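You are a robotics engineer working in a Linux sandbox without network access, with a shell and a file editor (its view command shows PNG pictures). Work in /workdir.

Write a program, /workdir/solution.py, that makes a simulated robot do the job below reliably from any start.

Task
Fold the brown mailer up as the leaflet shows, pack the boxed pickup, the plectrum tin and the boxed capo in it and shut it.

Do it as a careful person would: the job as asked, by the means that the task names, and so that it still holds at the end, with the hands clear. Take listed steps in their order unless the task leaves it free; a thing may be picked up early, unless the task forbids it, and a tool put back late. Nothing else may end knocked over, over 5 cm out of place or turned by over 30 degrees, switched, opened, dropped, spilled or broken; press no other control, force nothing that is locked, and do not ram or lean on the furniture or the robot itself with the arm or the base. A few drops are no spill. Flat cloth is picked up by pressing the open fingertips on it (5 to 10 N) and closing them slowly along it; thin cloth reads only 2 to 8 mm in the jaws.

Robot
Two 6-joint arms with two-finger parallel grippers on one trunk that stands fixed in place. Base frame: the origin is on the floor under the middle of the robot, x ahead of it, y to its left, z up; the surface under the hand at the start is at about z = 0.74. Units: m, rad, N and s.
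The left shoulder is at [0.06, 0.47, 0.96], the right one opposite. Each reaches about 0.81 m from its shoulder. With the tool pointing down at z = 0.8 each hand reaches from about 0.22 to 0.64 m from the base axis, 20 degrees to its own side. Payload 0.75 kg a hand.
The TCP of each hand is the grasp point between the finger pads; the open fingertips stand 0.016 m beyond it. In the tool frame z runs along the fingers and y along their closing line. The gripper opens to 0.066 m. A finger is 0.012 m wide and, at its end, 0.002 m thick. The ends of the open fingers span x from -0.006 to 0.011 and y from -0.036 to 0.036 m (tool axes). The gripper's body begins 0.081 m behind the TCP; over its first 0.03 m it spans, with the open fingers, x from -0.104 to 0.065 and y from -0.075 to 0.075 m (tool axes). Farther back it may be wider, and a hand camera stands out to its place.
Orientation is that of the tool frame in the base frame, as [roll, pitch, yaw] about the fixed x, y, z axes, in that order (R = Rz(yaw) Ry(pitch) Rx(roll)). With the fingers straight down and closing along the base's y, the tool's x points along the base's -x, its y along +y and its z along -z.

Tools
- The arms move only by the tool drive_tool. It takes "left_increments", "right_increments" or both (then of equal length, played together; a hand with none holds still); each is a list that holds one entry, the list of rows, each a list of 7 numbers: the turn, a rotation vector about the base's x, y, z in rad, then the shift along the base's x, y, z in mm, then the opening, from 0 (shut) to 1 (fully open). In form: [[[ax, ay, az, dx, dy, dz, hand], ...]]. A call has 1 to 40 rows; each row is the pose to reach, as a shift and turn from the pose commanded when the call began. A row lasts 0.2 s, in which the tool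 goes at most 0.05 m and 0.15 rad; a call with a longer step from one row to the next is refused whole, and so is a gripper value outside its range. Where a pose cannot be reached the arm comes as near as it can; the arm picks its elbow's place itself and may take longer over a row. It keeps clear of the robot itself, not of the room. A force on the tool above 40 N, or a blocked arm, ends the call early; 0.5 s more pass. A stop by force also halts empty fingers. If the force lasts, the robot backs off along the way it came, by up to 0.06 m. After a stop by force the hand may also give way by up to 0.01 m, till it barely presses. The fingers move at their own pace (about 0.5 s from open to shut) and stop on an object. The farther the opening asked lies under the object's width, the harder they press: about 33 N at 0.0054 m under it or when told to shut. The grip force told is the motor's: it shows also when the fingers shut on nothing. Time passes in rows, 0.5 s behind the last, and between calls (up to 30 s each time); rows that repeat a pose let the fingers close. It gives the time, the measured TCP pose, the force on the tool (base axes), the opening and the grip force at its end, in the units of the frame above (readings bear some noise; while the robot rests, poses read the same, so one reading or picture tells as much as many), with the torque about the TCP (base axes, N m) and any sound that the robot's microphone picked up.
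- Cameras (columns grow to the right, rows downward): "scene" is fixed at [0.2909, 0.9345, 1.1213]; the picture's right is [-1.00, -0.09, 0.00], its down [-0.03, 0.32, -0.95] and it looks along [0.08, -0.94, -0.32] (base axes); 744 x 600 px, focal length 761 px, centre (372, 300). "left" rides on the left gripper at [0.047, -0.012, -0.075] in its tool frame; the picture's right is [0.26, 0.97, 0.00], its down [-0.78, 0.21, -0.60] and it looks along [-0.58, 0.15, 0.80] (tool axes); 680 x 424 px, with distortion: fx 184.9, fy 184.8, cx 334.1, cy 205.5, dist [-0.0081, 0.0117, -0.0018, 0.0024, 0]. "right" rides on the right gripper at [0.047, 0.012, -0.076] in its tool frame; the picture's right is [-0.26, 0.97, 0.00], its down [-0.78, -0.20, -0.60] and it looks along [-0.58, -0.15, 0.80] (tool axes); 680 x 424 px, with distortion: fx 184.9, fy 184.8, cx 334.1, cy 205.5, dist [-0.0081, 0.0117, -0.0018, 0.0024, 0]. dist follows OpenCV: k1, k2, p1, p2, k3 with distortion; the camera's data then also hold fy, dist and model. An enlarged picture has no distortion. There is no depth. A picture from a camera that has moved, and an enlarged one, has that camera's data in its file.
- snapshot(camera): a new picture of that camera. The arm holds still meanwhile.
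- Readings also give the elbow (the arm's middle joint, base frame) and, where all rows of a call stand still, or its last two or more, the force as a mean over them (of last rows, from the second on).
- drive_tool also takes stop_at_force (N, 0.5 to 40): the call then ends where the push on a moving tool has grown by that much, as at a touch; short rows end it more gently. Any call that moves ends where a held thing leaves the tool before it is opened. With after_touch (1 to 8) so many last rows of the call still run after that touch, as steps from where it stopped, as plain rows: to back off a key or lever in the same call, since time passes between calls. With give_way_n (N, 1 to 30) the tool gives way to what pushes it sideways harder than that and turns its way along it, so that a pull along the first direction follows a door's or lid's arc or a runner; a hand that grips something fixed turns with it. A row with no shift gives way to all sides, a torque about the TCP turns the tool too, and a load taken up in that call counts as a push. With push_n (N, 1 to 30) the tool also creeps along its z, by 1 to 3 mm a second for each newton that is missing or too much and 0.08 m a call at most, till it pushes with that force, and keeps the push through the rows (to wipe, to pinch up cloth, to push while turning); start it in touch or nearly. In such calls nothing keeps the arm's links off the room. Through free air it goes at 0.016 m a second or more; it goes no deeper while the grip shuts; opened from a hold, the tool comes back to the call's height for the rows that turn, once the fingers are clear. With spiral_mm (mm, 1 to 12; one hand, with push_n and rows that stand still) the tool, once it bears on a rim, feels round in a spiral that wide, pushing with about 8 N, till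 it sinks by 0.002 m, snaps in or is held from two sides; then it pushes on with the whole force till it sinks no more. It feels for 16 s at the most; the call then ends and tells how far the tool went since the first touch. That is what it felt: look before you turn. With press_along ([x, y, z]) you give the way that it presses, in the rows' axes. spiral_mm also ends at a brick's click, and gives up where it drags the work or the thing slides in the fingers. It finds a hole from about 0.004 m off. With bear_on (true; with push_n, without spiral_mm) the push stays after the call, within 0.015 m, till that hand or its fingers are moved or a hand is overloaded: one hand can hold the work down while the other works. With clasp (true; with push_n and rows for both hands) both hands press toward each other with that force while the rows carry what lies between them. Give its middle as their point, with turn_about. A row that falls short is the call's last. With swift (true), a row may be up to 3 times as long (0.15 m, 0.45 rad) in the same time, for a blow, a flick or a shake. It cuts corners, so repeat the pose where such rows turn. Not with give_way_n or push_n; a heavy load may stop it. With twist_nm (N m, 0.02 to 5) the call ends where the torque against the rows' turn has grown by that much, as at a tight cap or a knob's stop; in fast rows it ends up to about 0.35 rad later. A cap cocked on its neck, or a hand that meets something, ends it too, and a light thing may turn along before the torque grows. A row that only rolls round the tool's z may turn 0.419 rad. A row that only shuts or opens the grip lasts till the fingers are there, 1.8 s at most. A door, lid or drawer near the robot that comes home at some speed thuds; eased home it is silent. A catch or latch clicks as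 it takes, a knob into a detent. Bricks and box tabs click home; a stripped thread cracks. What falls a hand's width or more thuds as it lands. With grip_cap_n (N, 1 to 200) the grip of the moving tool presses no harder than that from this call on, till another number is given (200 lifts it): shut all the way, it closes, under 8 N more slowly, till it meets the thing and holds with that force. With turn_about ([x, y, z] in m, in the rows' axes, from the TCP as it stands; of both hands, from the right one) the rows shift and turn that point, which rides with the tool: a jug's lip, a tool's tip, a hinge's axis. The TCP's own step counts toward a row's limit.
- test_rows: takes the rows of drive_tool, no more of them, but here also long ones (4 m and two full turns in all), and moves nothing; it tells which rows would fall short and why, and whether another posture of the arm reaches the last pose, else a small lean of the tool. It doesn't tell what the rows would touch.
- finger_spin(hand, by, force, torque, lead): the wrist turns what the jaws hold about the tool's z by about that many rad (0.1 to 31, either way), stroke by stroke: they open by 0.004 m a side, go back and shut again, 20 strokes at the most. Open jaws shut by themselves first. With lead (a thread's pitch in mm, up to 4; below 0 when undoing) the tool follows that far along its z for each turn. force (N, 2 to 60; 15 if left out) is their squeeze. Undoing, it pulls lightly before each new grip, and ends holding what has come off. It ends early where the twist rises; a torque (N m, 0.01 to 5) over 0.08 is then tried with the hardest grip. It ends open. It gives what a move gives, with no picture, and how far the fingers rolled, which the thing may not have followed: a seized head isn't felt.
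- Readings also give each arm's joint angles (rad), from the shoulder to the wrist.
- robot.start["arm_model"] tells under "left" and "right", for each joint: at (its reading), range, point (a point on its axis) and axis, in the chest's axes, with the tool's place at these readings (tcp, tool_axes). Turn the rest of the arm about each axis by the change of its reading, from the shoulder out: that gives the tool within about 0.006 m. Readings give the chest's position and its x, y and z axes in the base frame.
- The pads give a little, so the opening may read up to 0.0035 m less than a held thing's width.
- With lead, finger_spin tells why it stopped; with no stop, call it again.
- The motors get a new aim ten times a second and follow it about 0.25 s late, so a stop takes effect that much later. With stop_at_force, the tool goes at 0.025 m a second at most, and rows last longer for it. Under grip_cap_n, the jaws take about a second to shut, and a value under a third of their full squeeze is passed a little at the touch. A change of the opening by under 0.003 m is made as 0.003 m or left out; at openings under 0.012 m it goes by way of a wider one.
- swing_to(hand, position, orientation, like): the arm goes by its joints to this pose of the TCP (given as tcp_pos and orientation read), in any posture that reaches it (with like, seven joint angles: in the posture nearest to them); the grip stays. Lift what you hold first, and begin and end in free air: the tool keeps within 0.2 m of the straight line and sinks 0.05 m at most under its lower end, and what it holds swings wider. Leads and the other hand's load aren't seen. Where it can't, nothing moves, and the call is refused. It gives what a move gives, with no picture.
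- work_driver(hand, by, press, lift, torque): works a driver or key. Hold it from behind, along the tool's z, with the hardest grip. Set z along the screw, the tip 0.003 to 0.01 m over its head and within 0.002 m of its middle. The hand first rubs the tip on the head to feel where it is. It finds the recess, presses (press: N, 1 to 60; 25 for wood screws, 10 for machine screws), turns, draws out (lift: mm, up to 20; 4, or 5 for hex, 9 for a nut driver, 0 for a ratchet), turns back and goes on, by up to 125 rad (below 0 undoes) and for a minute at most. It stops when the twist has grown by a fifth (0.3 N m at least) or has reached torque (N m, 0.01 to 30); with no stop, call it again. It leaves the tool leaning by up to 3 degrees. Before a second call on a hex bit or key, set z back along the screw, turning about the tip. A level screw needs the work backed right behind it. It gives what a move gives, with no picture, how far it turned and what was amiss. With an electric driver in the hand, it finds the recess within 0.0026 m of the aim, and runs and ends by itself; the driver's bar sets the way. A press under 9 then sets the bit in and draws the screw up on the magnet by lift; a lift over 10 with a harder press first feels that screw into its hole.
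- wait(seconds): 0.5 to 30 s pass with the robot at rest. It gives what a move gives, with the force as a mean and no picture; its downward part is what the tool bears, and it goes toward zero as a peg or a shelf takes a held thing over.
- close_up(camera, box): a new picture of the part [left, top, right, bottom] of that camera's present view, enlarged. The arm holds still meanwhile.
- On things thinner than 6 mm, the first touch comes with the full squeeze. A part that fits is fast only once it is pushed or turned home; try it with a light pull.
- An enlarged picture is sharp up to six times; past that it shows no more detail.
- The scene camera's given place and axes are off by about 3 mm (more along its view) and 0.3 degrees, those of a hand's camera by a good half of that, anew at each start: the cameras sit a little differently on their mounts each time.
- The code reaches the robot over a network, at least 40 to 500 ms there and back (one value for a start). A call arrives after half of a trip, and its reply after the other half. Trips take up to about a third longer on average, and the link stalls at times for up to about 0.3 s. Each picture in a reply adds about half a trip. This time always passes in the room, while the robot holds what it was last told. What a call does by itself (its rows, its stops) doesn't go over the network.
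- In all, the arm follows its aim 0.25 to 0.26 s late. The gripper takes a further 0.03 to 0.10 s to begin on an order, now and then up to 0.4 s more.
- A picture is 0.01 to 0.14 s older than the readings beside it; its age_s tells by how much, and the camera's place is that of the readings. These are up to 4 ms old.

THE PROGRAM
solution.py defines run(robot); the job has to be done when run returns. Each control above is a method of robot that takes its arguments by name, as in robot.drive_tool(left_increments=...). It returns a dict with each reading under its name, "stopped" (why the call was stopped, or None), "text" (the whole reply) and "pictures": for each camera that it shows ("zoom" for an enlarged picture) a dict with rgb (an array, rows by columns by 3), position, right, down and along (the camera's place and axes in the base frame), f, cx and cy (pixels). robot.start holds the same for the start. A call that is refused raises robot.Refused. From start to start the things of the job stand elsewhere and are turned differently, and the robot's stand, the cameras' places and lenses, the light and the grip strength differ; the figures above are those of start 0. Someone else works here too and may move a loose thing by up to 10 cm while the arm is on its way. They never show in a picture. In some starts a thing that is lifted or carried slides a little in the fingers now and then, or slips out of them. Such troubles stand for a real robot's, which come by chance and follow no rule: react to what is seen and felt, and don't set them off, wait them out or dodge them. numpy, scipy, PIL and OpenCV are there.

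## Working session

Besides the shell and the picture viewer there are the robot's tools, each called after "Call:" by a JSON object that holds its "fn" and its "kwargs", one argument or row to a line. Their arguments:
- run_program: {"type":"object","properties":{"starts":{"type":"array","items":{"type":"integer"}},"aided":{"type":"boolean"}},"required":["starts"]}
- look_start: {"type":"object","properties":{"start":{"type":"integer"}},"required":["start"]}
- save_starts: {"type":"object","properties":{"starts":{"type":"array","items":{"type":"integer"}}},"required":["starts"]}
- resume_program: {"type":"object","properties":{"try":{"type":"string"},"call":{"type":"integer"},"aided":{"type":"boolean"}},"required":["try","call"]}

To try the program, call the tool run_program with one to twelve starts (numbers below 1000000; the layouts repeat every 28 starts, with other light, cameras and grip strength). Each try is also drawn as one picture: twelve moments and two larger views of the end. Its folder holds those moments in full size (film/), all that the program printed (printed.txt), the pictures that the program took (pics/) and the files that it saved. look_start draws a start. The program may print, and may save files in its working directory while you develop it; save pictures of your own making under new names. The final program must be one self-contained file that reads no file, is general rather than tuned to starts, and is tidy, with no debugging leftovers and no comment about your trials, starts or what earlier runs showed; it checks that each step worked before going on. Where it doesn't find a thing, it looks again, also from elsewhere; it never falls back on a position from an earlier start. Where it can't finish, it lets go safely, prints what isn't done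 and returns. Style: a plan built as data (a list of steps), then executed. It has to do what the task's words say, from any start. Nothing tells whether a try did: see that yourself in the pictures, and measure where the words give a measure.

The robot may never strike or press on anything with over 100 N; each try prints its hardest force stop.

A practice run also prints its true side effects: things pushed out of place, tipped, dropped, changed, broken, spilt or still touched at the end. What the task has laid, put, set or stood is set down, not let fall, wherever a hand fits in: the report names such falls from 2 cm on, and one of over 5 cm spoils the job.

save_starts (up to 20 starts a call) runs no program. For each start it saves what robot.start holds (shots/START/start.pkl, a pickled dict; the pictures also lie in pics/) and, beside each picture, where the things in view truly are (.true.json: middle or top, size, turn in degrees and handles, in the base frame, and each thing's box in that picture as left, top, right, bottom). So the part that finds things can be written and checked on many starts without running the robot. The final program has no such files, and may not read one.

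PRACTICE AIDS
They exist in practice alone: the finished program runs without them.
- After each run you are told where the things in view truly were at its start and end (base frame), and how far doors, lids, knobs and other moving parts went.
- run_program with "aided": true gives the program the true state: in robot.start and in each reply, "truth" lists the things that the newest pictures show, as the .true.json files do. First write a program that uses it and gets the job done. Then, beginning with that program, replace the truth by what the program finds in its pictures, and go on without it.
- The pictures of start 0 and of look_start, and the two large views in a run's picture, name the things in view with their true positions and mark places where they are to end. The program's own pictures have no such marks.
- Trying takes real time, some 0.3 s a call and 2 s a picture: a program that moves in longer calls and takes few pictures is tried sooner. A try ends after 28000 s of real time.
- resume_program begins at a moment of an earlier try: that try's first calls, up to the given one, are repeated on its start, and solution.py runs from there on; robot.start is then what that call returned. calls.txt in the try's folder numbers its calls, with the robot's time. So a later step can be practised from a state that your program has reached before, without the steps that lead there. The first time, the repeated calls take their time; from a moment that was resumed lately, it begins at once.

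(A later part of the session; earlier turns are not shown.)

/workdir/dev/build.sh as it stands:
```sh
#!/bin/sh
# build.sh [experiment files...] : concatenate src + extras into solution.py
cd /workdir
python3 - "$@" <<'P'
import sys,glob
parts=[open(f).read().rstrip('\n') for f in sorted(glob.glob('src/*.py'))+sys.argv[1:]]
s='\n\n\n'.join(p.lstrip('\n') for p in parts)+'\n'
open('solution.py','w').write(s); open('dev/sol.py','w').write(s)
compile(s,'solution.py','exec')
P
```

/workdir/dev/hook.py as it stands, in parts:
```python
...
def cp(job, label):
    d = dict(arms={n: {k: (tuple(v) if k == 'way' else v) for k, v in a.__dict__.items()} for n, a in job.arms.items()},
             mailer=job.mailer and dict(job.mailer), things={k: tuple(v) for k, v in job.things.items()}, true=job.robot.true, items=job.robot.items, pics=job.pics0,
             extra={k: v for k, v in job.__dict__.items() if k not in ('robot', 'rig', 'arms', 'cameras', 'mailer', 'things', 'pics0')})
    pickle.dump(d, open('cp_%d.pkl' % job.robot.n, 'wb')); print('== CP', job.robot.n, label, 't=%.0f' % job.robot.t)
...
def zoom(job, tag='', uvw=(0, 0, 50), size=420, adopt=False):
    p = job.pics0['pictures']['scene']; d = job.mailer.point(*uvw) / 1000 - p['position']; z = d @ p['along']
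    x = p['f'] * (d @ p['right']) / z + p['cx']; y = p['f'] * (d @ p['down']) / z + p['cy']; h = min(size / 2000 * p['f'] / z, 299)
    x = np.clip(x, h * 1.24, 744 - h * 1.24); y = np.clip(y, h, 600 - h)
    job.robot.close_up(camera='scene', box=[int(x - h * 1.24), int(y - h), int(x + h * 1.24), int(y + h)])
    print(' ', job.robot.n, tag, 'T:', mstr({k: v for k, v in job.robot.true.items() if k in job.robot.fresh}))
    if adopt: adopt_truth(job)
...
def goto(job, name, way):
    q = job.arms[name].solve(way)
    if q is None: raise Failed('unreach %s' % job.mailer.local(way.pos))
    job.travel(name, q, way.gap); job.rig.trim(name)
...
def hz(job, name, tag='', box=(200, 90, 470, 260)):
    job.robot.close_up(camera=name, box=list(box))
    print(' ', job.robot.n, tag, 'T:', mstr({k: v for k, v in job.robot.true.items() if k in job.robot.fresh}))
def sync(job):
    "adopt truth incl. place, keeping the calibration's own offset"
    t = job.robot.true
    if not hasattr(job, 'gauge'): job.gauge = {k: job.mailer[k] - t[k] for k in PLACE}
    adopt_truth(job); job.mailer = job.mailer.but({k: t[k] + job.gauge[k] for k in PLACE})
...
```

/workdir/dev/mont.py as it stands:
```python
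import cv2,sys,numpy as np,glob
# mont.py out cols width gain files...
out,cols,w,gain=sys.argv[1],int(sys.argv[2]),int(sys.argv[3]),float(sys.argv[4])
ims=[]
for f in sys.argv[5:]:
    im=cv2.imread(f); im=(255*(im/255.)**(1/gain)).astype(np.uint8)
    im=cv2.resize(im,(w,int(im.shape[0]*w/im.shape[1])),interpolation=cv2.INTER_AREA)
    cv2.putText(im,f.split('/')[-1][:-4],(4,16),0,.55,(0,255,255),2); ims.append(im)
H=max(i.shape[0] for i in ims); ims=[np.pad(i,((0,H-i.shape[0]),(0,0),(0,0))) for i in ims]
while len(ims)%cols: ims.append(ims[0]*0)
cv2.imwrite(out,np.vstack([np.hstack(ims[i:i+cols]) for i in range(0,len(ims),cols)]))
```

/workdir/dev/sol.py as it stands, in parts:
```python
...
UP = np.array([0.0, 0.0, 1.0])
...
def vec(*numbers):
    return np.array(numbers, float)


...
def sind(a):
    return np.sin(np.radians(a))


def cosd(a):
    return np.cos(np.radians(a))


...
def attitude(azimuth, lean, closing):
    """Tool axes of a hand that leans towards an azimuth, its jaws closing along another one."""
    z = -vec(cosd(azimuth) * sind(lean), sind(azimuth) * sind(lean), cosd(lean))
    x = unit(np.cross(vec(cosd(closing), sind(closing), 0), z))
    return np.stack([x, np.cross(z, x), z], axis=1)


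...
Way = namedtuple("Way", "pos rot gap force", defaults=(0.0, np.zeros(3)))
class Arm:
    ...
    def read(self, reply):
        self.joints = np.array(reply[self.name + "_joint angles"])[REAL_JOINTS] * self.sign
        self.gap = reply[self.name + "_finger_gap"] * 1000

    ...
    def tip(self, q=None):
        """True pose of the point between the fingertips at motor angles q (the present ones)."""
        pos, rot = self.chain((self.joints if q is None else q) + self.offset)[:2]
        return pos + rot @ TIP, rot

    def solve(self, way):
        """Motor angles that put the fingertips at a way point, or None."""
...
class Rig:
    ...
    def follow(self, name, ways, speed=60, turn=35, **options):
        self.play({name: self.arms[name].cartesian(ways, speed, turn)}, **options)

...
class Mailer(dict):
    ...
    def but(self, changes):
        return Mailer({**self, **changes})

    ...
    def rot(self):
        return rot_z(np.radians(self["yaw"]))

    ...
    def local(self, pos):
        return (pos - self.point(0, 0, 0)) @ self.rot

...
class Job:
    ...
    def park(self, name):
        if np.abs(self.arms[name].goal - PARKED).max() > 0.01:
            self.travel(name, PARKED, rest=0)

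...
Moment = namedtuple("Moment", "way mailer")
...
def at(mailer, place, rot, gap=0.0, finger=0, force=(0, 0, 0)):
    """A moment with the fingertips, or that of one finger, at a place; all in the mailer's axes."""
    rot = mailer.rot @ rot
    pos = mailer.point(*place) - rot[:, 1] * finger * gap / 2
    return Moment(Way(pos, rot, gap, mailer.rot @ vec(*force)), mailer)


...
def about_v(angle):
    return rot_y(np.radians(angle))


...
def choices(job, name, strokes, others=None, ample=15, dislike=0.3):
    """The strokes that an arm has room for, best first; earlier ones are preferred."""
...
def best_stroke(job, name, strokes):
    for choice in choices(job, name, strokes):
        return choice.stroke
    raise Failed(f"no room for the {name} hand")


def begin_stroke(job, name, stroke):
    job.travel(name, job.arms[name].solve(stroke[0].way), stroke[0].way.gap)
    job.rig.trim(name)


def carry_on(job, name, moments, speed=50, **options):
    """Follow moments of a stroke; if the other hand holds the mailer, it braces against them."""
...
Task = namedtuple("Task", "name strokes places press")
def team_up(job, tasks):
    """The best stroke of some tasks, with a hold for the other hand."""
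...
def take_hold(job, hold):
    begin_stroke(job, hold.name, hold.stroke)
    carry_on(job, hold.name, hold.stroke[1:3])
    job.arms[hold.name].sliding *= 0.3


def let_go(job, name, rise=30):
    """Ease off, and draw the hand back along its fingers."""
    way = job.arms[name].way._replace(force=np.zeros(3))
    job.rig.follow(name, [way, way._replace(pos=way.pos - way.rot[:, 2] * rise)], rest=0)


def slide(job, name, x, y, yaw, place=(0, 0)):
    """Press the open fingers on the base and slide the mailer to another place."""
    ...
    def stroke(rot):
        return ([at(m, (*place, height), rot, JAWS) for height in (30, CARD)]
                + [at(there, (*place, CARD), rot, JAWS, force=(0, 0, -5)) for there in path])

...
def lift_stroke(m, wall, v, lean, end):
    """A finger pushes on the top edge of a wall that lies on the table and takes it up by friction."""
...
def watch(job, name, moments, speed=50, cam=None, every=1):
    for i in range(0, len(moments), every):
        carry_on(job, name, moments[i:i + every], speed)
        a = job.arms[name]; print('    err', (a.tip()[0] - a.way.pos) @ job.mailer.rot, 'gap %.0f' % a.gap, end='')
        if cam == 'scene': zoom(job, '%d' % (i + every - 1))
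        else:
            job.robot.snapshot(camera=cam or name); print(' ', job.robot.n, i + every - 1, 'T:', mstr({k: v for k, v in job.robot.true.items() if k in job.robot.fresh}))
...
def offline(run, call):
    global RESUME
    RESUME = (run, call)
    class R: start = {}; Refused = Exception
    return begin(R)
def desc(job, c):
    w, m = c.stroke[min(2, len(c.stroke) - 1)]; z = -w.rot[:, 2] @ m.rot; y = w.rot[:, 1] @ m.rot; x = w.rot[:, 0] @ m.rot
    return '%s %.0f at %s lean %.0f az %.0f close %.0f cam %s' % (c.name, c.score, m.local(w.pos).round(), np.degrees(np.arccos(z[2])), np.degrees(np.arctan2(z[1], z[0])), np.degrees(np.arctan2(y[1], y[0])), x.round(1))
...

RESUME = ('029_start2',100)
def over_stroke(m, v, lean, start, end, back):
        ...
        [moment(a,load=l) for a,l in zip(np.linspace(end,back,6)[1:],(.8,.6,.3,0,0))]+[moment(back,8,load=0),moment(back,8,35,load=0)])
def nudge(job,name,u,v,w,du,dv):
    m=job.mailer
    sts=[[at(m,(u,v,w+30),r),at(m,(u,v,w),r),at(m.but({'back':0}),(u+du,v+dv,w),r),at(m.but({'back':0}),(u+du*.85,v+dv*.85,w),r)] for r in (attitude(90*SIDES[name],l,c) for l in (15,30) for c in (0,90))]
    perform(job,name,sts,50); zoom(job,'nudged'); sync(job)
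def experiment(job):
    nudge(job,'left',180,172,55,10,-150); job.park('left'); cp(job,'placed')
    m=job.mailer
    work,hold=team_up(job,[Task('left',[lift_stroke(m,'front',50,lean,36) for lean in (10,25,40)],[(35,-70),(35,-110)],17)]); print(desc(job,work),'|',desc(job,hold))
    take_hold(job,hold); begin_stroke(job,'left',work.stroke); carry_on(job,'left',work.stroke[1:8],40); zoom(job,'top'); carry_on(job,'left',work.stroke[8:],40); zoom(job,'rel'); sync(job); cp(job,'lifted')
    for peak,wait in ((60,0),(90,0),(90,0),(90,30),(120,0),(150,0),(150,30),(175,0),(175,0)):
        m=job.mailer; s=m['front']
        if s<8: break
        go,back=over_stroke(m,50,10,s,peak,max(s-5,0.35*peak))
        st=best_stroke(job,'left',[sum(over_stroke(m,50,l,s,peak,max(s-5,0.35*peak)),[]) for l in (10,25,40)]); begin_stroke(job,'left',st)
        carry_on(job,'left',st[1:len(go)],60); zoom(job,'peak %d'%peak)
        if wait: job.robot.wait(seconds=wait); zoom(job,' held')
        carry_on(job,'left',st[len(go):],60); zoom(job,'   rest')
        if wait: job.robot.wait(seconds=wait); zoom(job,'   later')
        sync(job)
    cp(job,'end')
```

View /workdir/runs/031_start2/film.png

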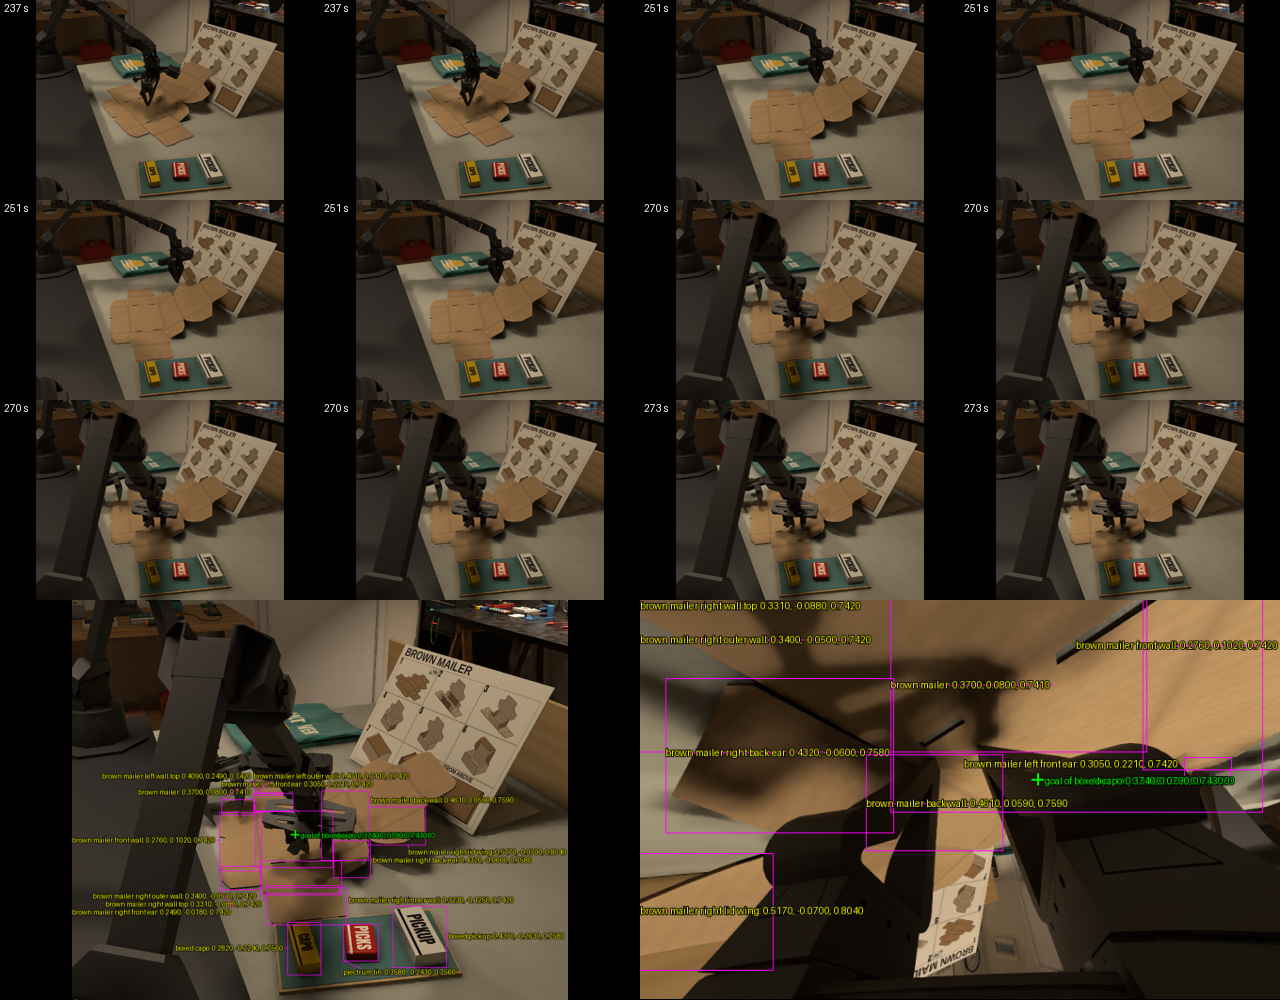

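```bash
cd /workdir && cp dev/x.py dev/x_law.py && cat > dev/x.py <<'E'
RESUME = ('031_start2',105)
def experiment(job):
    a=job.arms['left']
    for x,y,lean,az in ((278,348,0,90),(330,290,0,90),(370,200,0,90),(370,200,35,120),(380,60,15,120)):
        R=attitude(az,lean,90); loc=job.mailer.local(vec(x,y,740))
        goto(job,'left',Way(vec(x,y,760),R,0.))
        print('at',x,y,lean,'local',loc,'q',a.goal.round(2).tolist(),'bias',(a.bias*1000).round(1))
        for z in (750,746,743,740,737,734):
            try: job.rig.follow('left',[Way(vec(x,y,z),R,0.)],40)
            except Failed: print('stop',z); return
            F=np.array(job.rig.reply['left_contact_force']); print('   aim',z,'err',a.tip()[0]-a.way.pos,'z %.1f'%a.tip()[0][2],'F',F)
            if np.linalg.norm(F)>26: break
        job.rig.follow('left',[Way(vec(x,y,770),R,0.)],40)
E
sh dev/build.sh dev/hook.py dev/x.py
```

```text
(no output)
```

Call:
{"fn": "resume_program", "kwargs": {
  "try": "031_start2",
  "call": 105
}}

```text
start 2: the program ran to its end; ended at 267 s after 8 calls; force stops 1, the hardest at 49 N; side effects: none; picture: runs/032_start2/film.png
truly, at the start (base frame, m): brown mailer middle [0.307, 0.152, 0.741], turned -79.0 degrees; boxed pickup middle [0.437, -0.263, 0.758], turned -101.0 degrees; brown mailer inside top [0.311, 0.153, 0.743], turned -79.0 degrees; plectrum tin middle [0.358, -0.243, 0.756], turned -110.0 degrees; boxed capo middle [0.282, -0.224, 0.756], turned -99.0 degrees; brown mailer back wall middle [0.402, 0.17, 0.741], turned to -0.0 degrees (shut 90.0, open 0.0); brown mailer right outer wall middle [0.331, 0.021, 0.741], turned to 0.0 degrees (shut 90.0, open 0.0); brown mailer right back ear middle [0.423, 0.049,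 0.741], turned to 0.0 degrees (shut 90.0, open 0.0); brown mailer right wall top middle [0.338, -0.018, 0.741], turned to 0.0 degrees (shut 90.0, open 0.0); brown mailer front wall middle [0.212, 0.135, 0.741], turned to 0.0 degrees (shut 90.0, open 0.0); brown mailer right front ear middle [0.235, 0.014, 0.741], turned to -0.0 degrees (shut 90.0, open 0.0); brown mailer right inner wall middle [0.345, -0.055, 0.741], turned to 0.0 degrees (shut 90.0, open 0.0); brown mailer lid middle [0.496, 0.188, 0.741], turned to -0.0 degrees (shut 90.0, open 0.0); brown mailer right lid wing middle [0.517, 0.076, 0.741], turned to 0.0 degrees (shut 90.0, open 0.0); brown mailer left outer wall middle [0.282, 0.284, 0.741], turned to 0.0 degrees (shut 90.0, open 0.0); brown mailer left back ear middle [0.378, 0.29, 0.741], turned to 0.0 degrees (shut 90.0, open 0.0)
truly, at the end (base frame, m): brown mailer middle [0.371, 0.082, 0.742], turned -103.0 degrees; boxed pickup middle [0.437, -0.263, 0.758], turned -101.0 degrees; brown mailer inside top [0.375, 0.081, 0.743], turned -103.0 degrees; plectrum tin middle [0.358, -0.243, 0.756], turned -110.0 degrees; boxed capo middle [0.282, -0.224, 0.756], turned -99.0 degrees; brown mailer left front ear middle [0.305, 0.223, 0.742], turned to 0.0 degrees (shut 90.0, open 0.0); brown mailer left inner wall middle [0.419, 0.287, 0.742], turned to 0.0 degrees (shut 90.0, open 0.0); brown mailer left wall top middle [0.41, 0.25, 0.741], turned to 0.0 degrees (shut 90.0, open 0.0); brown mailer left outer wall middle [0.401, 0.212, 0.742], turned to -0.0 degrees (shut 90.0, open 0.0); brown mailer front wall middle [0.277, 0.103, 0.742], turned to 0.0 degrees (shut 90.0, open 0.0); brown mailer left back ear middle [0.488, 0.181, 0.758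], turned to -0.0 degrees (shut 90.0, open 0.0); brown mailer back wall middle [0.461, 0.061, 0.759], turned to 28.9 degrees (shut 90.0, open 0.0); brown mailer left lid wing middle [0.569, 0.153, 0.804], turned to 0.2 degrees (shut 90.0, open 0.0); brown mailer right front ear middle [0.25, -0.016, 0.742], turned to 0.9 degrees (shut 90.0, open 0.0); t-shirt middle [0.548, 0.605, 0.751], its own corners (two of the hem, then the upper outer ends) [[0.705, 0.65, 0.749], [0.705, 0.558, 0.75], [0.603, 0.505, 0.75], [0.603, 0.706, 0.75]], the middle of its top edge [0.731, 0.605, 0.742], 29% lying open; brown mailer right outer wall middle [0.341, -0.049, 0.742], turned to 0.0 degrees (shut 90.0, open 0.0)
truly, parts that move: brown mailer back wall turns from 90 (shut) to 0 (open) degrees: -0 at the start, -0 to 29.8 on the way, 28.9 at the end; brown mailer right outer wall turns from 90 (shut) to 0 (open) degrees: 0 at the start, 0 to 0 on the way, 0 at the end; brown mailer right back ear turns from 90 (shut) to 0 (open) degrees: 0 at the start, 0 to 0 on the way, 0 at the end; brown mailer right wall top turns from 90 (shut) to 0 (open) degrees: 0 at the start, 0 to 0 on the way, 0 at the end; brown mailer front wall turns from 90 (shut) to 0 (open) degrees: 0 at the start, 0 to 0 on the way, 0 at the end; brown mailer right front ear turns from 90 (shut) to 0 (open) degrees: -0 at the start, -0 to 0.9 on the way, 0.9 at the end; brown mailer right inner wall turns from 90 (shut) to 0 (open) degrees: 0 at the start, 0 to 0 on the way, 0 at the end; brown mailer lid turns from 90 (shut) to 0 (open) degrees: -0 at the start, -0.8 to -0 on the way, -0.8 at the end
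at 278 348 0 local [-146.3  237.1    0. ] q [-0.48, 0.19, 2.48, -0.07, 0.46, -0.49] bias [-0.6  5.5 -1.8  7.1 -3.2 -7. ]
   aim 750 err [-1.2  1.2 -1. ] z 749.0 F [-0.2  0.   3.8]
   aim 746 err [-1.6  1.2 -0.5] z 745.5 F [ 0.1 -1.1  5.1]
   aim 743 err [-1.4  0.7 -1. ] z 742.0 F [-0.5 -0.7  4.1]
   aim 740 err [-1.3  0.5 -0.6] z 739.4 F [ 0.2 -1.1  4.7]
   aim 737 err [-1.6  0.5  1.9] z 738.9 F [-3.6  0.8 21. ]
  STOP 113 stopped in row 2 (left hand): the force on the tool passed its limit at 49 N (the readings are from after the stop); the commanded pose is now the measured one
stop 734
```

```bash
cd /workdir && python3 - <<'E'
s=open('dev/x_law.py').read()
s=s.replace("    nudge(job,'left',180,172,55,10,-150); job.park('left'); cp(job,'placed')","    slide(job,'left',440,110,job.mailer['yaw'],(10,0)); job.park('left'); zoom(job,'slid'); sync(job); cp(job,'placed')").replace("('029_start2',100)","('031_start2',105)")
open('dev/x.py','w').write(s)
E
sh dev/build.sh dev/hook.py dev/x.py
```

```text
(no output)
```

Call:
{"fn": "resume_program", "kwargs": {
  "try": "031_start2",
  "call": 105,
  "aided": true
}}

```text
start 2: the program ran to its end; ended at 294 s after 15 calls; force stops 0; side effects: wj box is still touched; picture: runs/033_start2/film.png
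truly, at the start (base frame, m): brown mailer middle [0.307, 0.152, 0.741], turned -79.0 degrees; boxed pickup middle [0.437, -0.263, 0.758], turned -101.0 degrees; brown mailer inside top [0.311, 0.153, 0.743], turned -79.0 degrees; plectrum tin middle [0.358, -0.243, 0.756], turned -110.0 degrees; boxed capo middle [0.282, -0.224, 0.756], turned -99.0 degrees; brown mailer back wall middle [0.402, 0.17, 0.741], turned to -0.0 degrees (shut 90.0, open 0.0); brown mailer right outer wall middle [0.331, 0.021, 0.741], turned to 0.0 degrees (shut 90.0, open 0.0); brown mailer right back ear middle [0.423, 0.049, 0.741], turned to 0.0 degrees (shut 90.0, open 0.0); brown mailer right wall top middle [0.338, -0.018, 0.741], turned to 0.0 degrees (shut 90.0, open 0.0); brown mailer front wall middle [0.212, 0.135, 0.741], turned to 0.0 degrees (shut 90.0, open 0.0); brown mailer right front ear middle [0.235, 0.014, 0.741], turned to -0.0 degrees (shut 90.0, open 0.0); brown mailer right inner wall middle [0.345, -0.055, 0.741], turned to 0.0 degrees (shut 90.0, open 0.0); brown mailer lid middle [0.496, 0.188, 0.741], turned to -0.0 degrees (shut 90.0, open 0.0); brown mailer right lid wing middle [0.517, 0.076, 0.741], turned to 0.0 degrees (shut 90.0, open 0.0); brown mailer left outer wall middle [0.282, 0.284, 0.741], turned to 0.0 degrees (shut 90.0, open 0.0); brown mailer left back ear middle [0.378, 0.29, 0.741], turned to 0.0 degrees (shut 90.0, open 0.0)
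truly, at the end (base frame, m): brown mailer middle [0.431, 0.095, 0.741], turned -109.0 degrees; boxed pickup middle [0.437, -0.263, 0.758], turned -101.0 degrees; brown mailer inside top [0.435, 0.094, 0.743], turned -109.0 degrees; plectrum tin middle [0.358, -0.243, 0.756], turned -110.0 degrees; boxed capo middle [0.282, -0.224, 0.756], turned -99.0 degrees; brown mailer right outer wall middle [0.386, -0.031, 0.742], turned to 0.0 degrees (shut 90.0, open 0.0); brown mailer front wall middle [0.34, 0.127, 0.742], turned to 0.3 degrees (shut 90.0, open 0.0); brown mailer right back ear middle [0.476, -0.051, 0.759], turned to 0.9 degrees (shut 90.0, open 0.0); brown mailer left front ear middle [0.381, 0.243, 0.742], turned to 0.0 degrees (shut 90.0, open 0.0); brown mailer back wall middle [0.518, 0.064, 0.759], turned to 29.2 degrees (shut 90.0, open 0.0); brown mailer right wall top middle [0.373, -0.068, 0.742], turned to -0.0 degrees (shut 90.0, open 0.0); brown mailer right front ear middle [0.3, 0.011, 0.742], turned to 0.9 degrees (shut 90.0, open 0.0); brown mailer right inner wall middle [0.361, -0.104, 0.742], turned to 0.0 degrees (shut 90.0, open 0.0); brown mailer right lid wing middle [0.56, -0.071, 0.804], turned to -1.4 degrees (shut 90.0, open 0.0); brown mailer left outer wall middle [0.475, 0.222, 0.742], turned to 0.0 degrees (shut 90.0, open 0.0); brown mailer lid middle [0.597, 0.037, 0.805], turned to -0.8 degrees (shut 90.0, open 0.0)
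truly, parts that move: brown mailer back wall turns from 90 (shut) to 0 (open) degrees: -0 at the start, -0 to 29.2 on the way, 29.2 at the end; brown mailer right outer wall turns from 90 (shut) to 0 (open) degrees: 0 at the start, 0 to 0 on the way, 0 at the end; brown mailer right back ear turns from 90 (shut) to 0 (open) degrees: 0 at the start, 0 to 0.9 on the way, 0.9 at the end; brown mailer right wall top turns from 90 (shut) to 0 (open) degrees: 0 at the start, 0 to 0 on the way, -0 at the end; brown mailer front wall turns from 90 (shut) to 0 (open) degrees: 0 at the start, 0 to 0.3 on the way, 0.3 at the end; brown mailer right front ear turns from 90 (shut) to 0 (open) degrees: -0 at the start, -0 to 0.9 on the way, 0.9 at the end; brown mailer right inner wall turns from 90 (shut) to 0 (open) degrees: 0 at the start, 0 to 0 on the way, 0 at the end; brown mailer lid turns from 90 (shut) to 0 (open) degrees: -0 at the start, -0.8 to -0 on the way, -0.8 at the end
  111 slid T: x=428 y=93 yaw=-13
== CP 111 placed t=271
left 14 at [-116.   50.   11.] lean 43 az 110 close 180 cam [-0.2 -0.8  0.6] | right 7 at [ 35. -70.   5.] lean 30 az -115 close 155 cam [-0.4 -0.8 -0.5]
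  118 top T: x=431 y=95 yaw=-19 back=29
  120 rel T: x=431 y=95 yaw=-19 back=29
== CP 120 lifted t=294
== CP 120 end t=294
```

```bash
cd /workdir && python3 - <<'E'
s=open('dev/x.py').read()
s=s.replace("    slide(job,'left',440,110,job.mailer['yaw'],(10,0)); job.park('left'); zoom(job,'slid'); sync(job); cp(job,'placed')\n","").replace("('031_start2',105)","('033_start2',111)")
s=s.replace("lift_stroke(m,'front',50,lean,36) for lean in (10,25,40)],[(35,-70),(35,-110)]","lift_stroke(m,'front',-35,lean,36) for lean in (10,25,0)],[(35,-50)]").replace("over_stroke(m,50,","over_stroke(m,-30,")
open('dev/x.py','w').write(s)
E
sh dev/build.sh dev/hook.py dev/x.py; cat > /tmp/t.py <<'E'
import sys; sys.path.insert(0,'dev')
from sol import *
job=offline('033_start2',111); m=job.mailer
work,hold=team_up(job,[Task('left',[lift_stroke(m,'front',-35,lean,36) for lean in (10,25,0)],[(35,-50)],17)]); print(desc(job,work),'|',desc(job,hold))
a=job.arms['right']; a.way=hold.stroke[2].way; a.goal=a.solve(a.way)
for s,p in ((12,60),(30,120),(60,175)):
      print([c.score for c in choices(job,'left',[sum(over_stroke(m.but({'front':s}),-30,l,s,p,.35*p),[]) for l in (10,25,40)])])
E
python3 /tmp/t.py
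```

```text
left 15 at [-116.  -35.    9.] lean 21 az 150 close -0 cam [ 0.1  1.  -0.2] | right 6 at [ 35. -50.   5.] lean 30 az -89 close 1 cam [-0.   0.9  0.5]
[np.float64(14.759124251239921), np.float64(14.19940540755033)]
[np.float64(12.346250842297893), np.float64(6.223297194446175), np.float64(2.3614257368100793)]
[np.float64(6.986870926167905)]
```

Call:
{"fn": "resume_program", "kwargs": {
  "try": "033_start2",
  "call": 111,
  "aided": true
}}

```text
start 2: the program ran to its end; ended at 294 s after 9 calls; force stops 0; side effects: wj box is still touched; picture: runs/034_start2/film.png
truly, at the start (base frame, m): brown mailer middle [0.307, 0.152, 0.741], turned -79.0 degrees; boxed pickup middle [0.437, -0.263, 0.758], turned -101.0 degrees; brown mailer inside top [0.311, 0.153, 0.743], turned -79.0 degrees; plectrum tin middle [0.358, -0.243, 0.756], turned -110.0 degrees; boxed capo middle [0.282, -0.224, 0.756], turned -99.0 degrees; brown mailer back wall middle [0.402, 0.17, 0.741], turned to -0.0 degrees (shut 90.0, open 0.0); brown mailer right outer wall middle [0.331, 0.021, 0.741], turned to 0.0 degrees (shut 90.0, open 0.0); brown mailer right back ear middle [0.423, 0.049, 0.741], turned to 0.0 degrees (shut 90.0, open 0.0); brown mailer right wall top middle [0.338, -0.018, 0.741], turned to 0.0 degrees (shut 90.0, open 0.0); brown mailer front wall middle [0.212, 0.135, 0.741], turned to 0.0 degrees (shut 90.0, open 0.0); brown mailer right front ear middle [0.235, 0.014, 0.741], turned to -0.0 degrees (shut 90.0, open 0.0); brown mailer right inner wall middle [0.345, -0.055, 0.741], turned to 0.0 degrees (shut 90.0, open 0.0); brown mailer lid middle [0.496, 0.188, 0.741], turned to -0.0 degrees (shut 90.0, open 0.0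); brown mailer right lid wing middle [0.517, 0.076, 0.741], turned to 0.0 degrees (shut 90.0, open 0.0); brown mailer left outer wall middle [0.282, 0.284, 0.741], turned to 0.0 degrees (shut 90.0, open 0.0); brown mailer left back ear middle [0.378, 0.29, 0.741], turned to 0.0 degrees (shut 90.0, open 0.0)
truly, at the end (base frame, m): brown mailer middle [0.431, 0.094, 0.741], turned -104.0 degrees; boxed pickup middle [0.437, -0.263, 0.758], turned -101.0 degrees; brown mailer inside top [0.435, 0.093, 0.743], turned -104.0 degrees; plectrum tin middle [0.358, -0.243, 0.756], turned -110.0 degrees; boxed capo middle [0.282, -0.224, 0.756], turned -99.0 degrees; brown mailer front wall middle [0.337, 0.118, 0.742], turned to 0.2 degrees (shut 90.0, open 0.0); brown mailer right outer wall middle [0.399, -0.036, 0.742], turned to 0.0 degrees (shut 90.0, open 0.0); brown mailer right back ear middle [0.49, -0.047, 0.759], turned to 0.9 degrees (shut 90.0, open 0.0); brown mailer back wall middle [0.521, 0.072, 0.759], turned to 29.5 degrees (shut 90.0, open 0.0); brown mailer right front ear middle [0.309, -0.001, 0.742], turned to 0.9 degrees (shut 90.0, open 0.0); brown mailer right wall top middle [0.389, -0.073, 0.742], turned to -0.0 degrees (shut 90.0, open 0.0); brown mailer right inner wall middle [0.38, -0.11, 0.742], turned to 0.0 degrees (shut 90.0, open 0.0); brown mailer right lid wing middle [0.575, -0.059, 0.805], turned to -1.3 degrees (shut 90.0, open 0.0); brown mailer left front ear middle [0.368, 0.237, 0.742], turned to 0.0 degrees (shut 90.0, open 0.0); brown mailer lid middle [0.602, 0.052, 0.805], turned to -0.8 degrees (shut 90.0, open 0.0); brown mailer left back ear middle [0.549, 0.191, 0.758], turned to -0.0 degrees (shut 90.0, open 0.0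)
truly, parts that move: brown mailer back wall turns from 90 (shut) to 0 (open) degrees: -0 at the start, -0 to 29.5 on the way, 29.5 at the end; brown mailer right outer wall turns from 90 (shut) to 0 (open) degrees: 0 at the start, 0 to 0 on the way, 0 at the end; brown mailer right back ear turns from 90 (shut) to 0 (open) degrees: 0 at the start, 0 to 0.9 on the way, 0.9 at the end; brown mailer right wall top turns from 90 (shut) to 0 (open) degrees: 0 at the start, 0 to 0 on the way, -0 at the end; brown mailer front wall turns from 90 (shut) to 0 (open) degrees: 0 at the start, 0 to 0.2 on the way, 0.2 at the end; brown mailer right front ear turns from 90 (shut) to 0 (open) degrees: -0 at the start, -0 to 0.9 on the way, 0.9 at the end; brown mailer right inner wall turns from 90 (shut) to 0 (open) degrees: 0 at the start, 0 to 0 on the way, 0 at the end; brown mailer lid turns from 90 (shut) to 0 (open) degrees: -0 at the start, -0.8 to -0 on the way, -0.8 at the end
left 15 at [-116.  -35.    9.] lean 21 az 150 close -0 cam [ 0.1  1.  -0.2] | right 6 at [ 35. -50.   5.] lean 30 az -89 close 1 cam [-0.   0.9  0.5]
  118 top T: x=432 y=94 yaw=-14 back=30
  120 rel T: x=431 y=94 yaw=-14 back=30
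== CP 120 lifted t=294
== CP 120 end t=294
```

```bash
cd /workdir && cp dev/x.py dev/x_law.py && cat > dev/x.py <<'E'
RESUME = ('034_start2',116)
def experiment(job):
    pass
RESUME = ('033_start2',111)
def experiment(job):
    m=job.mailer
    work,hold=team_up(job,[Task('left',[lift_stroke(m,'front',-35,lean,36) for lean in (10,25,0)],[(35,-50)],17)])
    take_hold(job,hold); begin_stroke(job,'left',work.stroke); cp(job,'ready')
    a=job.arms['left']; st=work.stroke
    def mix(p,q,t): return Moment(Way(p.way.pos*(1-t)+q.way.pos*t,q.way.rot if t==1 else p.way.rot,q.way.gap,p.way.force*(1-t)+q.way.force*t),q.mailer)
    for mo in st[1:5]+[mix(st[4],st[5],t) for t in (.25,.5,1)]+st[6:7]:
        carry_on(job,'left',[mo],40); p,r=a.tip()
        print('  finger',m.local(p+r[:,1]*25*np.sign(r[:,1]@m.rot@vec(-1,0,0))),'err',(p-a.way.pos)@m.rot,'gap %.1f'%a.gap,'F',np.array(job.rig.reply['left_contact_force'])@m.rot,end=''); hz(job,'left',box=(150,70,520,300))
E
sh dev/build.sh dev/hook.py dev/x.py
```

```text
(no output)
```

Call:
{"fn": "resume_program", "kwargs": {
  "try": "033_start2",
  "call": 111,
  "aided": true
}}

```text
start 2: the program ran to its end; ended at 298 s after 21 calls; force stops 0; side effects: wj box is still touched; picture: runs/035_start2/film.png
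truly, at the start (base frame, m): brown mailer middle [0.307, 0.152, 0.741], turned -79.0 degrees; boxed pickup middle [0.437, -0.263, 0.758], turned -101.0 degrees; brown mailer inside top [0.311, 0.153, 0.743], turned -79.0 degrees; plectrum tin middle [0.358, -0.243, 0.756], turned -110.0 degrees; boxed capo middle [0.282, -0.224, 0.756], turned -99.0 degrees; brown mailer back wall middle [0.402, 0.17, 0.741], turned to -0.0 degrees (shut 90.0, open 0.0); brown mailer right outer wall middle [0.331, 0.021, 0.741], turned to 0.0 degrees (shut 90.0, open 0.0); brown mailer right back ear middle [0.423, 0.049, 0.741], turned to 0.0 degrees (shut 90.0, open 0.0); brown mailer right wall top middle [0.338, -0.018, 0.741], turned to 0.0 degrees (shut 90.0, open 0.0); brown mailer front wall middle [0.212, 0.135, 0.741], turned to 0.0 degrees (shut 90.0, open 0.0); brown mailer right front ear middle [0.235, 0.014, 0.741], turned to -0.0 degrees (shut 90.0, open 0.0); brown mailer right inner wall middle [0.345, -0.055, 0.741], turned to 0.0 degrees (shut 90.0, open 0.0); brown mailer lid middle [0.496, 0.188, 0.741], turned to -0.0 degrees (shut 90.0, open 0.0); brown mailer right lid wing middle [0.517, 0.076, 0.741], turned to 0.0 degrees (shut 90.0, open 0.0); brown mailer left outer wall middle [0.282, 0.284, 0.741], turned to 0.0 degrees (shut 90.0, open 0.0); brown mailer left back ear middle [0.378, 0.29, 0.741], turned to 0.0 degrees (shut 90.0, open 0.0)
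truly, at the end (base frame, m): brown mailer middle [0.429, 0.093, 0.741], turned -104.0 degrees; boxed pickup middle [0.437, -0.263, 0.758], turned -101.0 degrees; brown mailer inside top [0.433, 0.092, 0.743], turned -104.0 degrees; plectrum tin middle [0.358, -0.243, 0.756], turned -110.0 degrees; boxed capo middle [0.282, -0.224, 0.756], turned -99.0 degrees; brown mailer front wall middle [0.335, 0.116, 0.742], turned to 0.1 degrees (shut 90.0, open 0.0); brown mailer right outer wall middle [0.397, -0.037, 0.742], turned to 0.0 degrees (shut 90.0, open 0.0); brown mailer right back ear middle [0.489, -0.047, 0.759], turned to 0.9 degrees (shut 90.0, open 0.0); brown mailer back wall middle [0.519, 0.071, 0.759], turned to 29.5 degrees (shut 90.0, open 0.0); brown mailer right wall top middle [0.388, -0.075, 0.742], turned to -0.0 degrees (shut 90.0, open 0.0); brown mailer right front ear middle [0.307, -0.003, 0.742], turned to 0.9 degrees (shut 90.0, open 0.0); brown mailer right inner wall middle [0.379, -0.112, 0.742], turned to 0.0 degrees (shut 90.0, open 0.0); brown mailer left front ear middle [0.365, 0.235, 0.742], turned to 0.0 degrees (shut 90.0, open 0.0); brown mailer right lid wing middle [0.574, -0.059, 0.805], turned to -1.4 degrees (shut 90.0, open 0.0); brown mailer lid middle [0.6, 0.052, 0.805], turned to -0.8 degrees (shut 90.0, open 0.0); brown mailer left outer wall middle [0.46, 0.223, 0.742], turned to 0.0 degrees (shut 90.0, open 0.0)
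truly, parts that move: brown mailer back wall turns from 90 (shut) to 0 (open) degrees: -0 at the start, -0 to 29.5 on the way, 29.5 at the end; brown mailer right outer wall turns from 90 (shut) to 0 (open) degrees: 0 at the start, 0 to 0 on the way, 0 at the end; brown mailer right back ear turns from 90 (shut) to 0 (open) degrees: 0 at the start, 0 to 0.9 on the way, 0.9 at the end; brown mailer right wall top turns from 90 (shut) to 0 (open) degrees: 0 at the start, 0 to 0 on the way, -0 at the end; brown mailer front wall turns from 90 (shut) to 0 (open) degrees: 0 at the start, 0 to 0.2 on the way, 0.1 at the end; brown mailer right front ear turns from 90 (shut) to 0 (open) degrees: -0 at the start, -0 to 0.9 on the way, 0.9 at the end; brown mailer right inner wall turns from 90 (shut) to 0 (open) degrees: 0 at the start, 0 to 0 on the way, 0 at the end; brown mailer lid turns from 90 (shut) to 0 (open) degrees: -0 at the start, -0.8 to -0 on the way, -0.8 at the end
== CP 116 ready t=287
  finger [-141.9  -33.8    1.6] err [-2.3  1.3  0.6] gap 49.7 F [-0.8  1.2  5.9]  118  T: x=428 y=93 yaw=-13 back=29
  finger [-142.   -33.8    1.6] err [-2.5  1.2  0.6] gap 49.7 F [-0.1 -0.8  9.3]  120  T: x=428 y=93 yaw=-13 back=29
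  finger [-136.8  -34.4    1.7] err [-4.3  0.7  0.6] gap 50.0 F [-9.4  5.5  8.9]  122  T: x=427 y=92 yaw=-12 back=29
  finger [-130.4  -31.3    1.7] err [2.2 4.1 0.7] gap 51.8 F [-18.9   5.9  11. ]  124  T: x=426 y=92 yaw=-13 back=29
  finger [-130.2  -31.3    1.8] err [ 1.7  4.2 -2.2] gap 52.2 F [-12.   -0.1  -4.9]  126  T: x=427 y=92 yaw=-13 back=29
  finger [-130.6  -31.9    2.6] err [ 0.8  3.6 -4.4] gap 51.8 F [-12.5  -1.4  -7.6]  128  T: x=427 y=92 yaw=-13 back=29
  finger [-95.4 -18.8  20.9] err [35.1 18.   6.4] gap 49.7 F [-4.4  3.   0.3]  130  T: x=429 y=93 yaw=-14 back=30
  finger [-89.6 -19.   36.7] err [36.4 17.8  8.6] gap 49.7 F [-8.3  5.3  2. ]  132  T: x=429 y=93 yaw=-14 back=30
```

```bash
cd /workdir && ls runs/035_start2/pics | head -20; python3 dev/mont.py dev/m.png 3 640 1.4 $(ls runs/035_start2/pics/*.png | sed -n '1p;4,8p')
```

```text
149_zoom.json
149_zoom.png
157_zoom.json
157_zoom.png
159_zoom.json
159_zoom.png
161_zoom.json
161_zoom.png
163_zoom.json
163_zoom.png
165_zoom.json
165_zoom.png
167_zoom.json
167_zoom.png
169_zoom.json
169_zoom.png
171_zoom.json
171_zoom.png
```

View /workdir/dev/m.png

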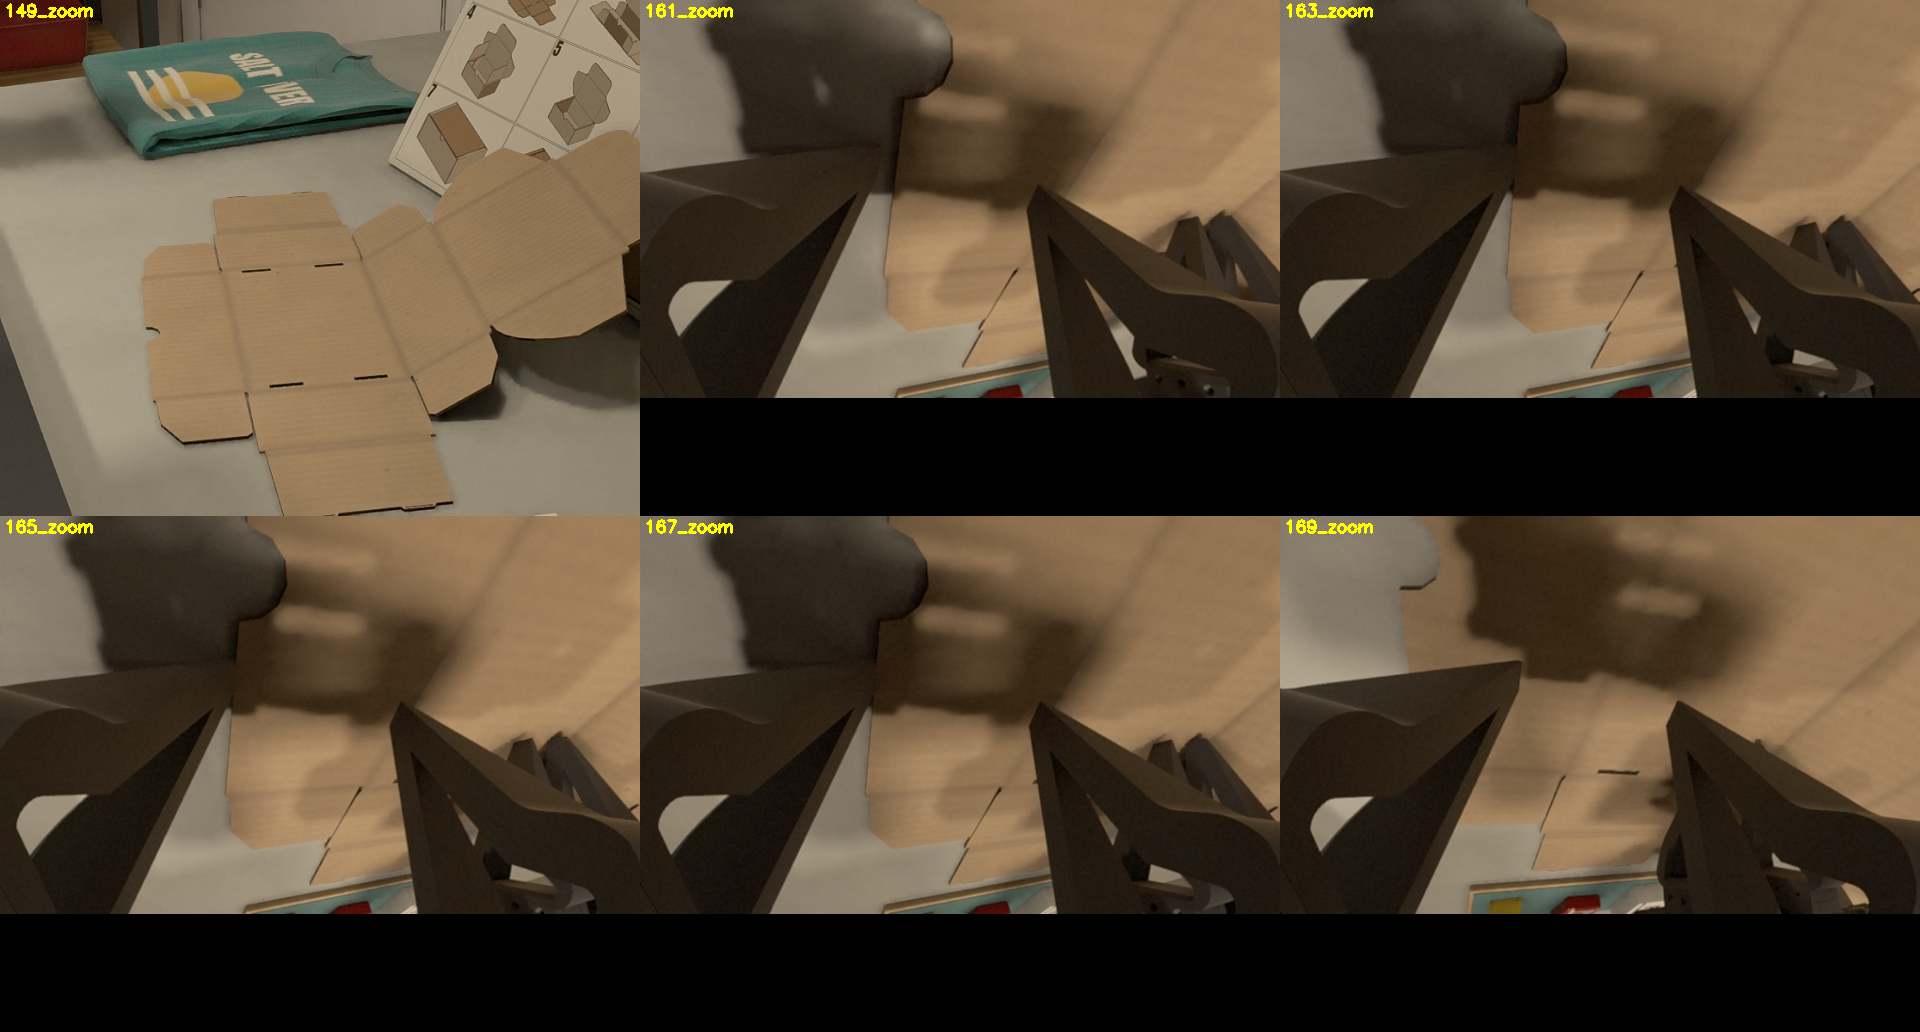

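```bash
cd /workdir && python3 - <<'E'
s=open('dev/x_law.py').read()
a=s.index("def nudge"); 
s=s[:a]+'''def lift2(m, wall, v, lean, end):
    out, start = (1 if wall == "back" else -1), m[wall]
    low = 5 * sind(abs(lean))
    def moment(angle, spare, rise, push, press=0.0):
        tilt = 8 - 0.5 * angle
        rot = about_v(tilt * out) @ attitude(90, lean, 90 - 90 * out)
        radial, onward = vec(cosd(angle), 0, sind(angle)), vec(-sind(angle), 0, cosd(angle))
        place = vec(61.5 + spare, v, low + rise) + 70.7 * radial
        force = onward * np.clip(angle / 7, 0, min(3.3, push / 2)) - radial * push
        return at(m.but({wall: angle}), place * vec(out, 1, 1), rot, 50.0, 1,(force - UP * press) * vec(out, 1, 1))
    stroke = [moment(0, 7, 25, 0), moment(0, 7, 0, 0), moment(0, 7, 0, 0, 3), moment(0, 0, 0, 2, 3), moment(0, 0, 0, 4, 3)]
    stroke += [moment(a, 0, 0, p) for a,p in ((8,4),(18,6),(28,8),(end,8))]
    return stroke + [moment(end - 14, 0, 0, 5), moment(end - 26, 0, 0, 0), moment(end - 26, 7, 0, 0), moment(end - 26, 7, 22, 0)]
def experiment(job):
    m=job.mailer; N='right'
    work,hold=team_up(job,[Task(N,[lift2(m,'front',-60,lean,38) for lean in (-10,-20,-30)],[(35,-30)],17)]); print(desc(job,work),'|',desc(job,hold))
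    take_hold(job,hold); begin_stroke(job,N,work.stroke); carry_on(job,N,work.stroke[1:4],40); watch(job,N,work.stroke[4:9],30); carry_on(job,N,work.stroke[9:],40); zoom(job,'rel'); sync(job); cp(job,'lifted')
    for peak,wait in ((60,0),(90,0),(90,0),(90,30),(120,0),(150,0),(150,30),(175,0),(175,0)):
        m=job.mailer; s=m['front']
        if s<8: break
        go,back=over_stroke(m,-60,10,s,peak,max(s-5,0.35*peak))
        st=best_stroke(job,N,[sum(over_stroke(m,-60,l,s,peak,max(s-5,0.35*peak)),[]) for l in (-10,-25,-40)]); begin_stroke(job,N,st)
        carry_on(job,N,st[1:len(go)],60); zoom(job,'peak %d'%peak)
        if wait: job.robot.wait(seconds=wait); zoom(job,' held')
        carry_on(job,N,st[len(go):],60); zoom(job,'   rest')
        if wait: job.robot.wait(seconds=wait); zoom(job,'   later')
        sync(job)
    cp(job,'end')
'''
open('dev/x.py','w').write(s)
E
sh dev/build.sh dev/hook.py dev/x.py; cat > /tmp/t.py <<'E'
import sys; sys.path.insert(0,'dev')
from sol import *
job=offline('033_start2',111); m=job.mailer; N='right'
work,hold=team_up(job,[Task(N,[lift2(m,'front',-60,lean,38) for lean in (-10,-20,-30)],[(35,-30)],17)]); print(desc(job,work),'|',desc(job,hold))
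a=job.arms['left']; a.way=hold.stroke[2].way; a.goal=a.solve(a.way)
for s,p in ((12,60),(30,120),(60,175)):
      print([c.score for c in choices(job,N,[sum(over_stroke(m.but({'front':s}),-60,l,s,p,.35*p),[]) for l in (-10,-25,-40)])])
E
python3 /tmp/t.py
```

```text
right 15 at [-114.  -60.    4.] lean 13 az -128 close 180 cam [ 0.  -1.  -0.2] | left 7 at [ 35. -30.   3.] lean 30 az 97 close 97 cam [-1.  -0.1  0. ]
[np.float64(12.303913505870275), np.float64(7.410503667437183)]
[np.float64(5.109881451071043)]
[]
```

```bash
cd /workdir && python3 - <<'E'
s=open('dev/x.py').read()
s=s.replace("cp(job,'lifted')\n","""cp(job,'lifted')
    m=job.mailer; let_go(job,'left'); job.park('left')
    work,hold=team_up(job,[Task(N,[sum(over_stroke(m,-60,l,12,175,60),[]) for l in (-10,-25)],[(40,40),(40,70)],17)]); take_hold(job,hold); zoom(job); sync(job)
""")
open('dev/x.py','w').write(s)
E
sh dev/build.sh dev/hook.py dev/x.py; cat > /tmp/t.py <<'E'
import sys; sys.path.insert(0,'dev')
from sol import *
job=offline('033_start2',111); m=job.mailer; N='right'
work,hold=team_up(job,[Task(N,[sum(over_stroke(m,-60,l,12,175,60),[]) for l in (-10,-25)],[(40,40),(40,70)],17)]); print(desc(job,work),'|',desc(job,hold))
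E
python3 /tmp/t.py
```

```text
right 8 at [-107.  -60.    9.] lean 17 az -144 close 180 cam [ 0.  -1.  -0.2] | left 5 at [40. 70.  5.] lean 30 az 106 close -164 cam [ 0.2 -0.8  0.5]
```

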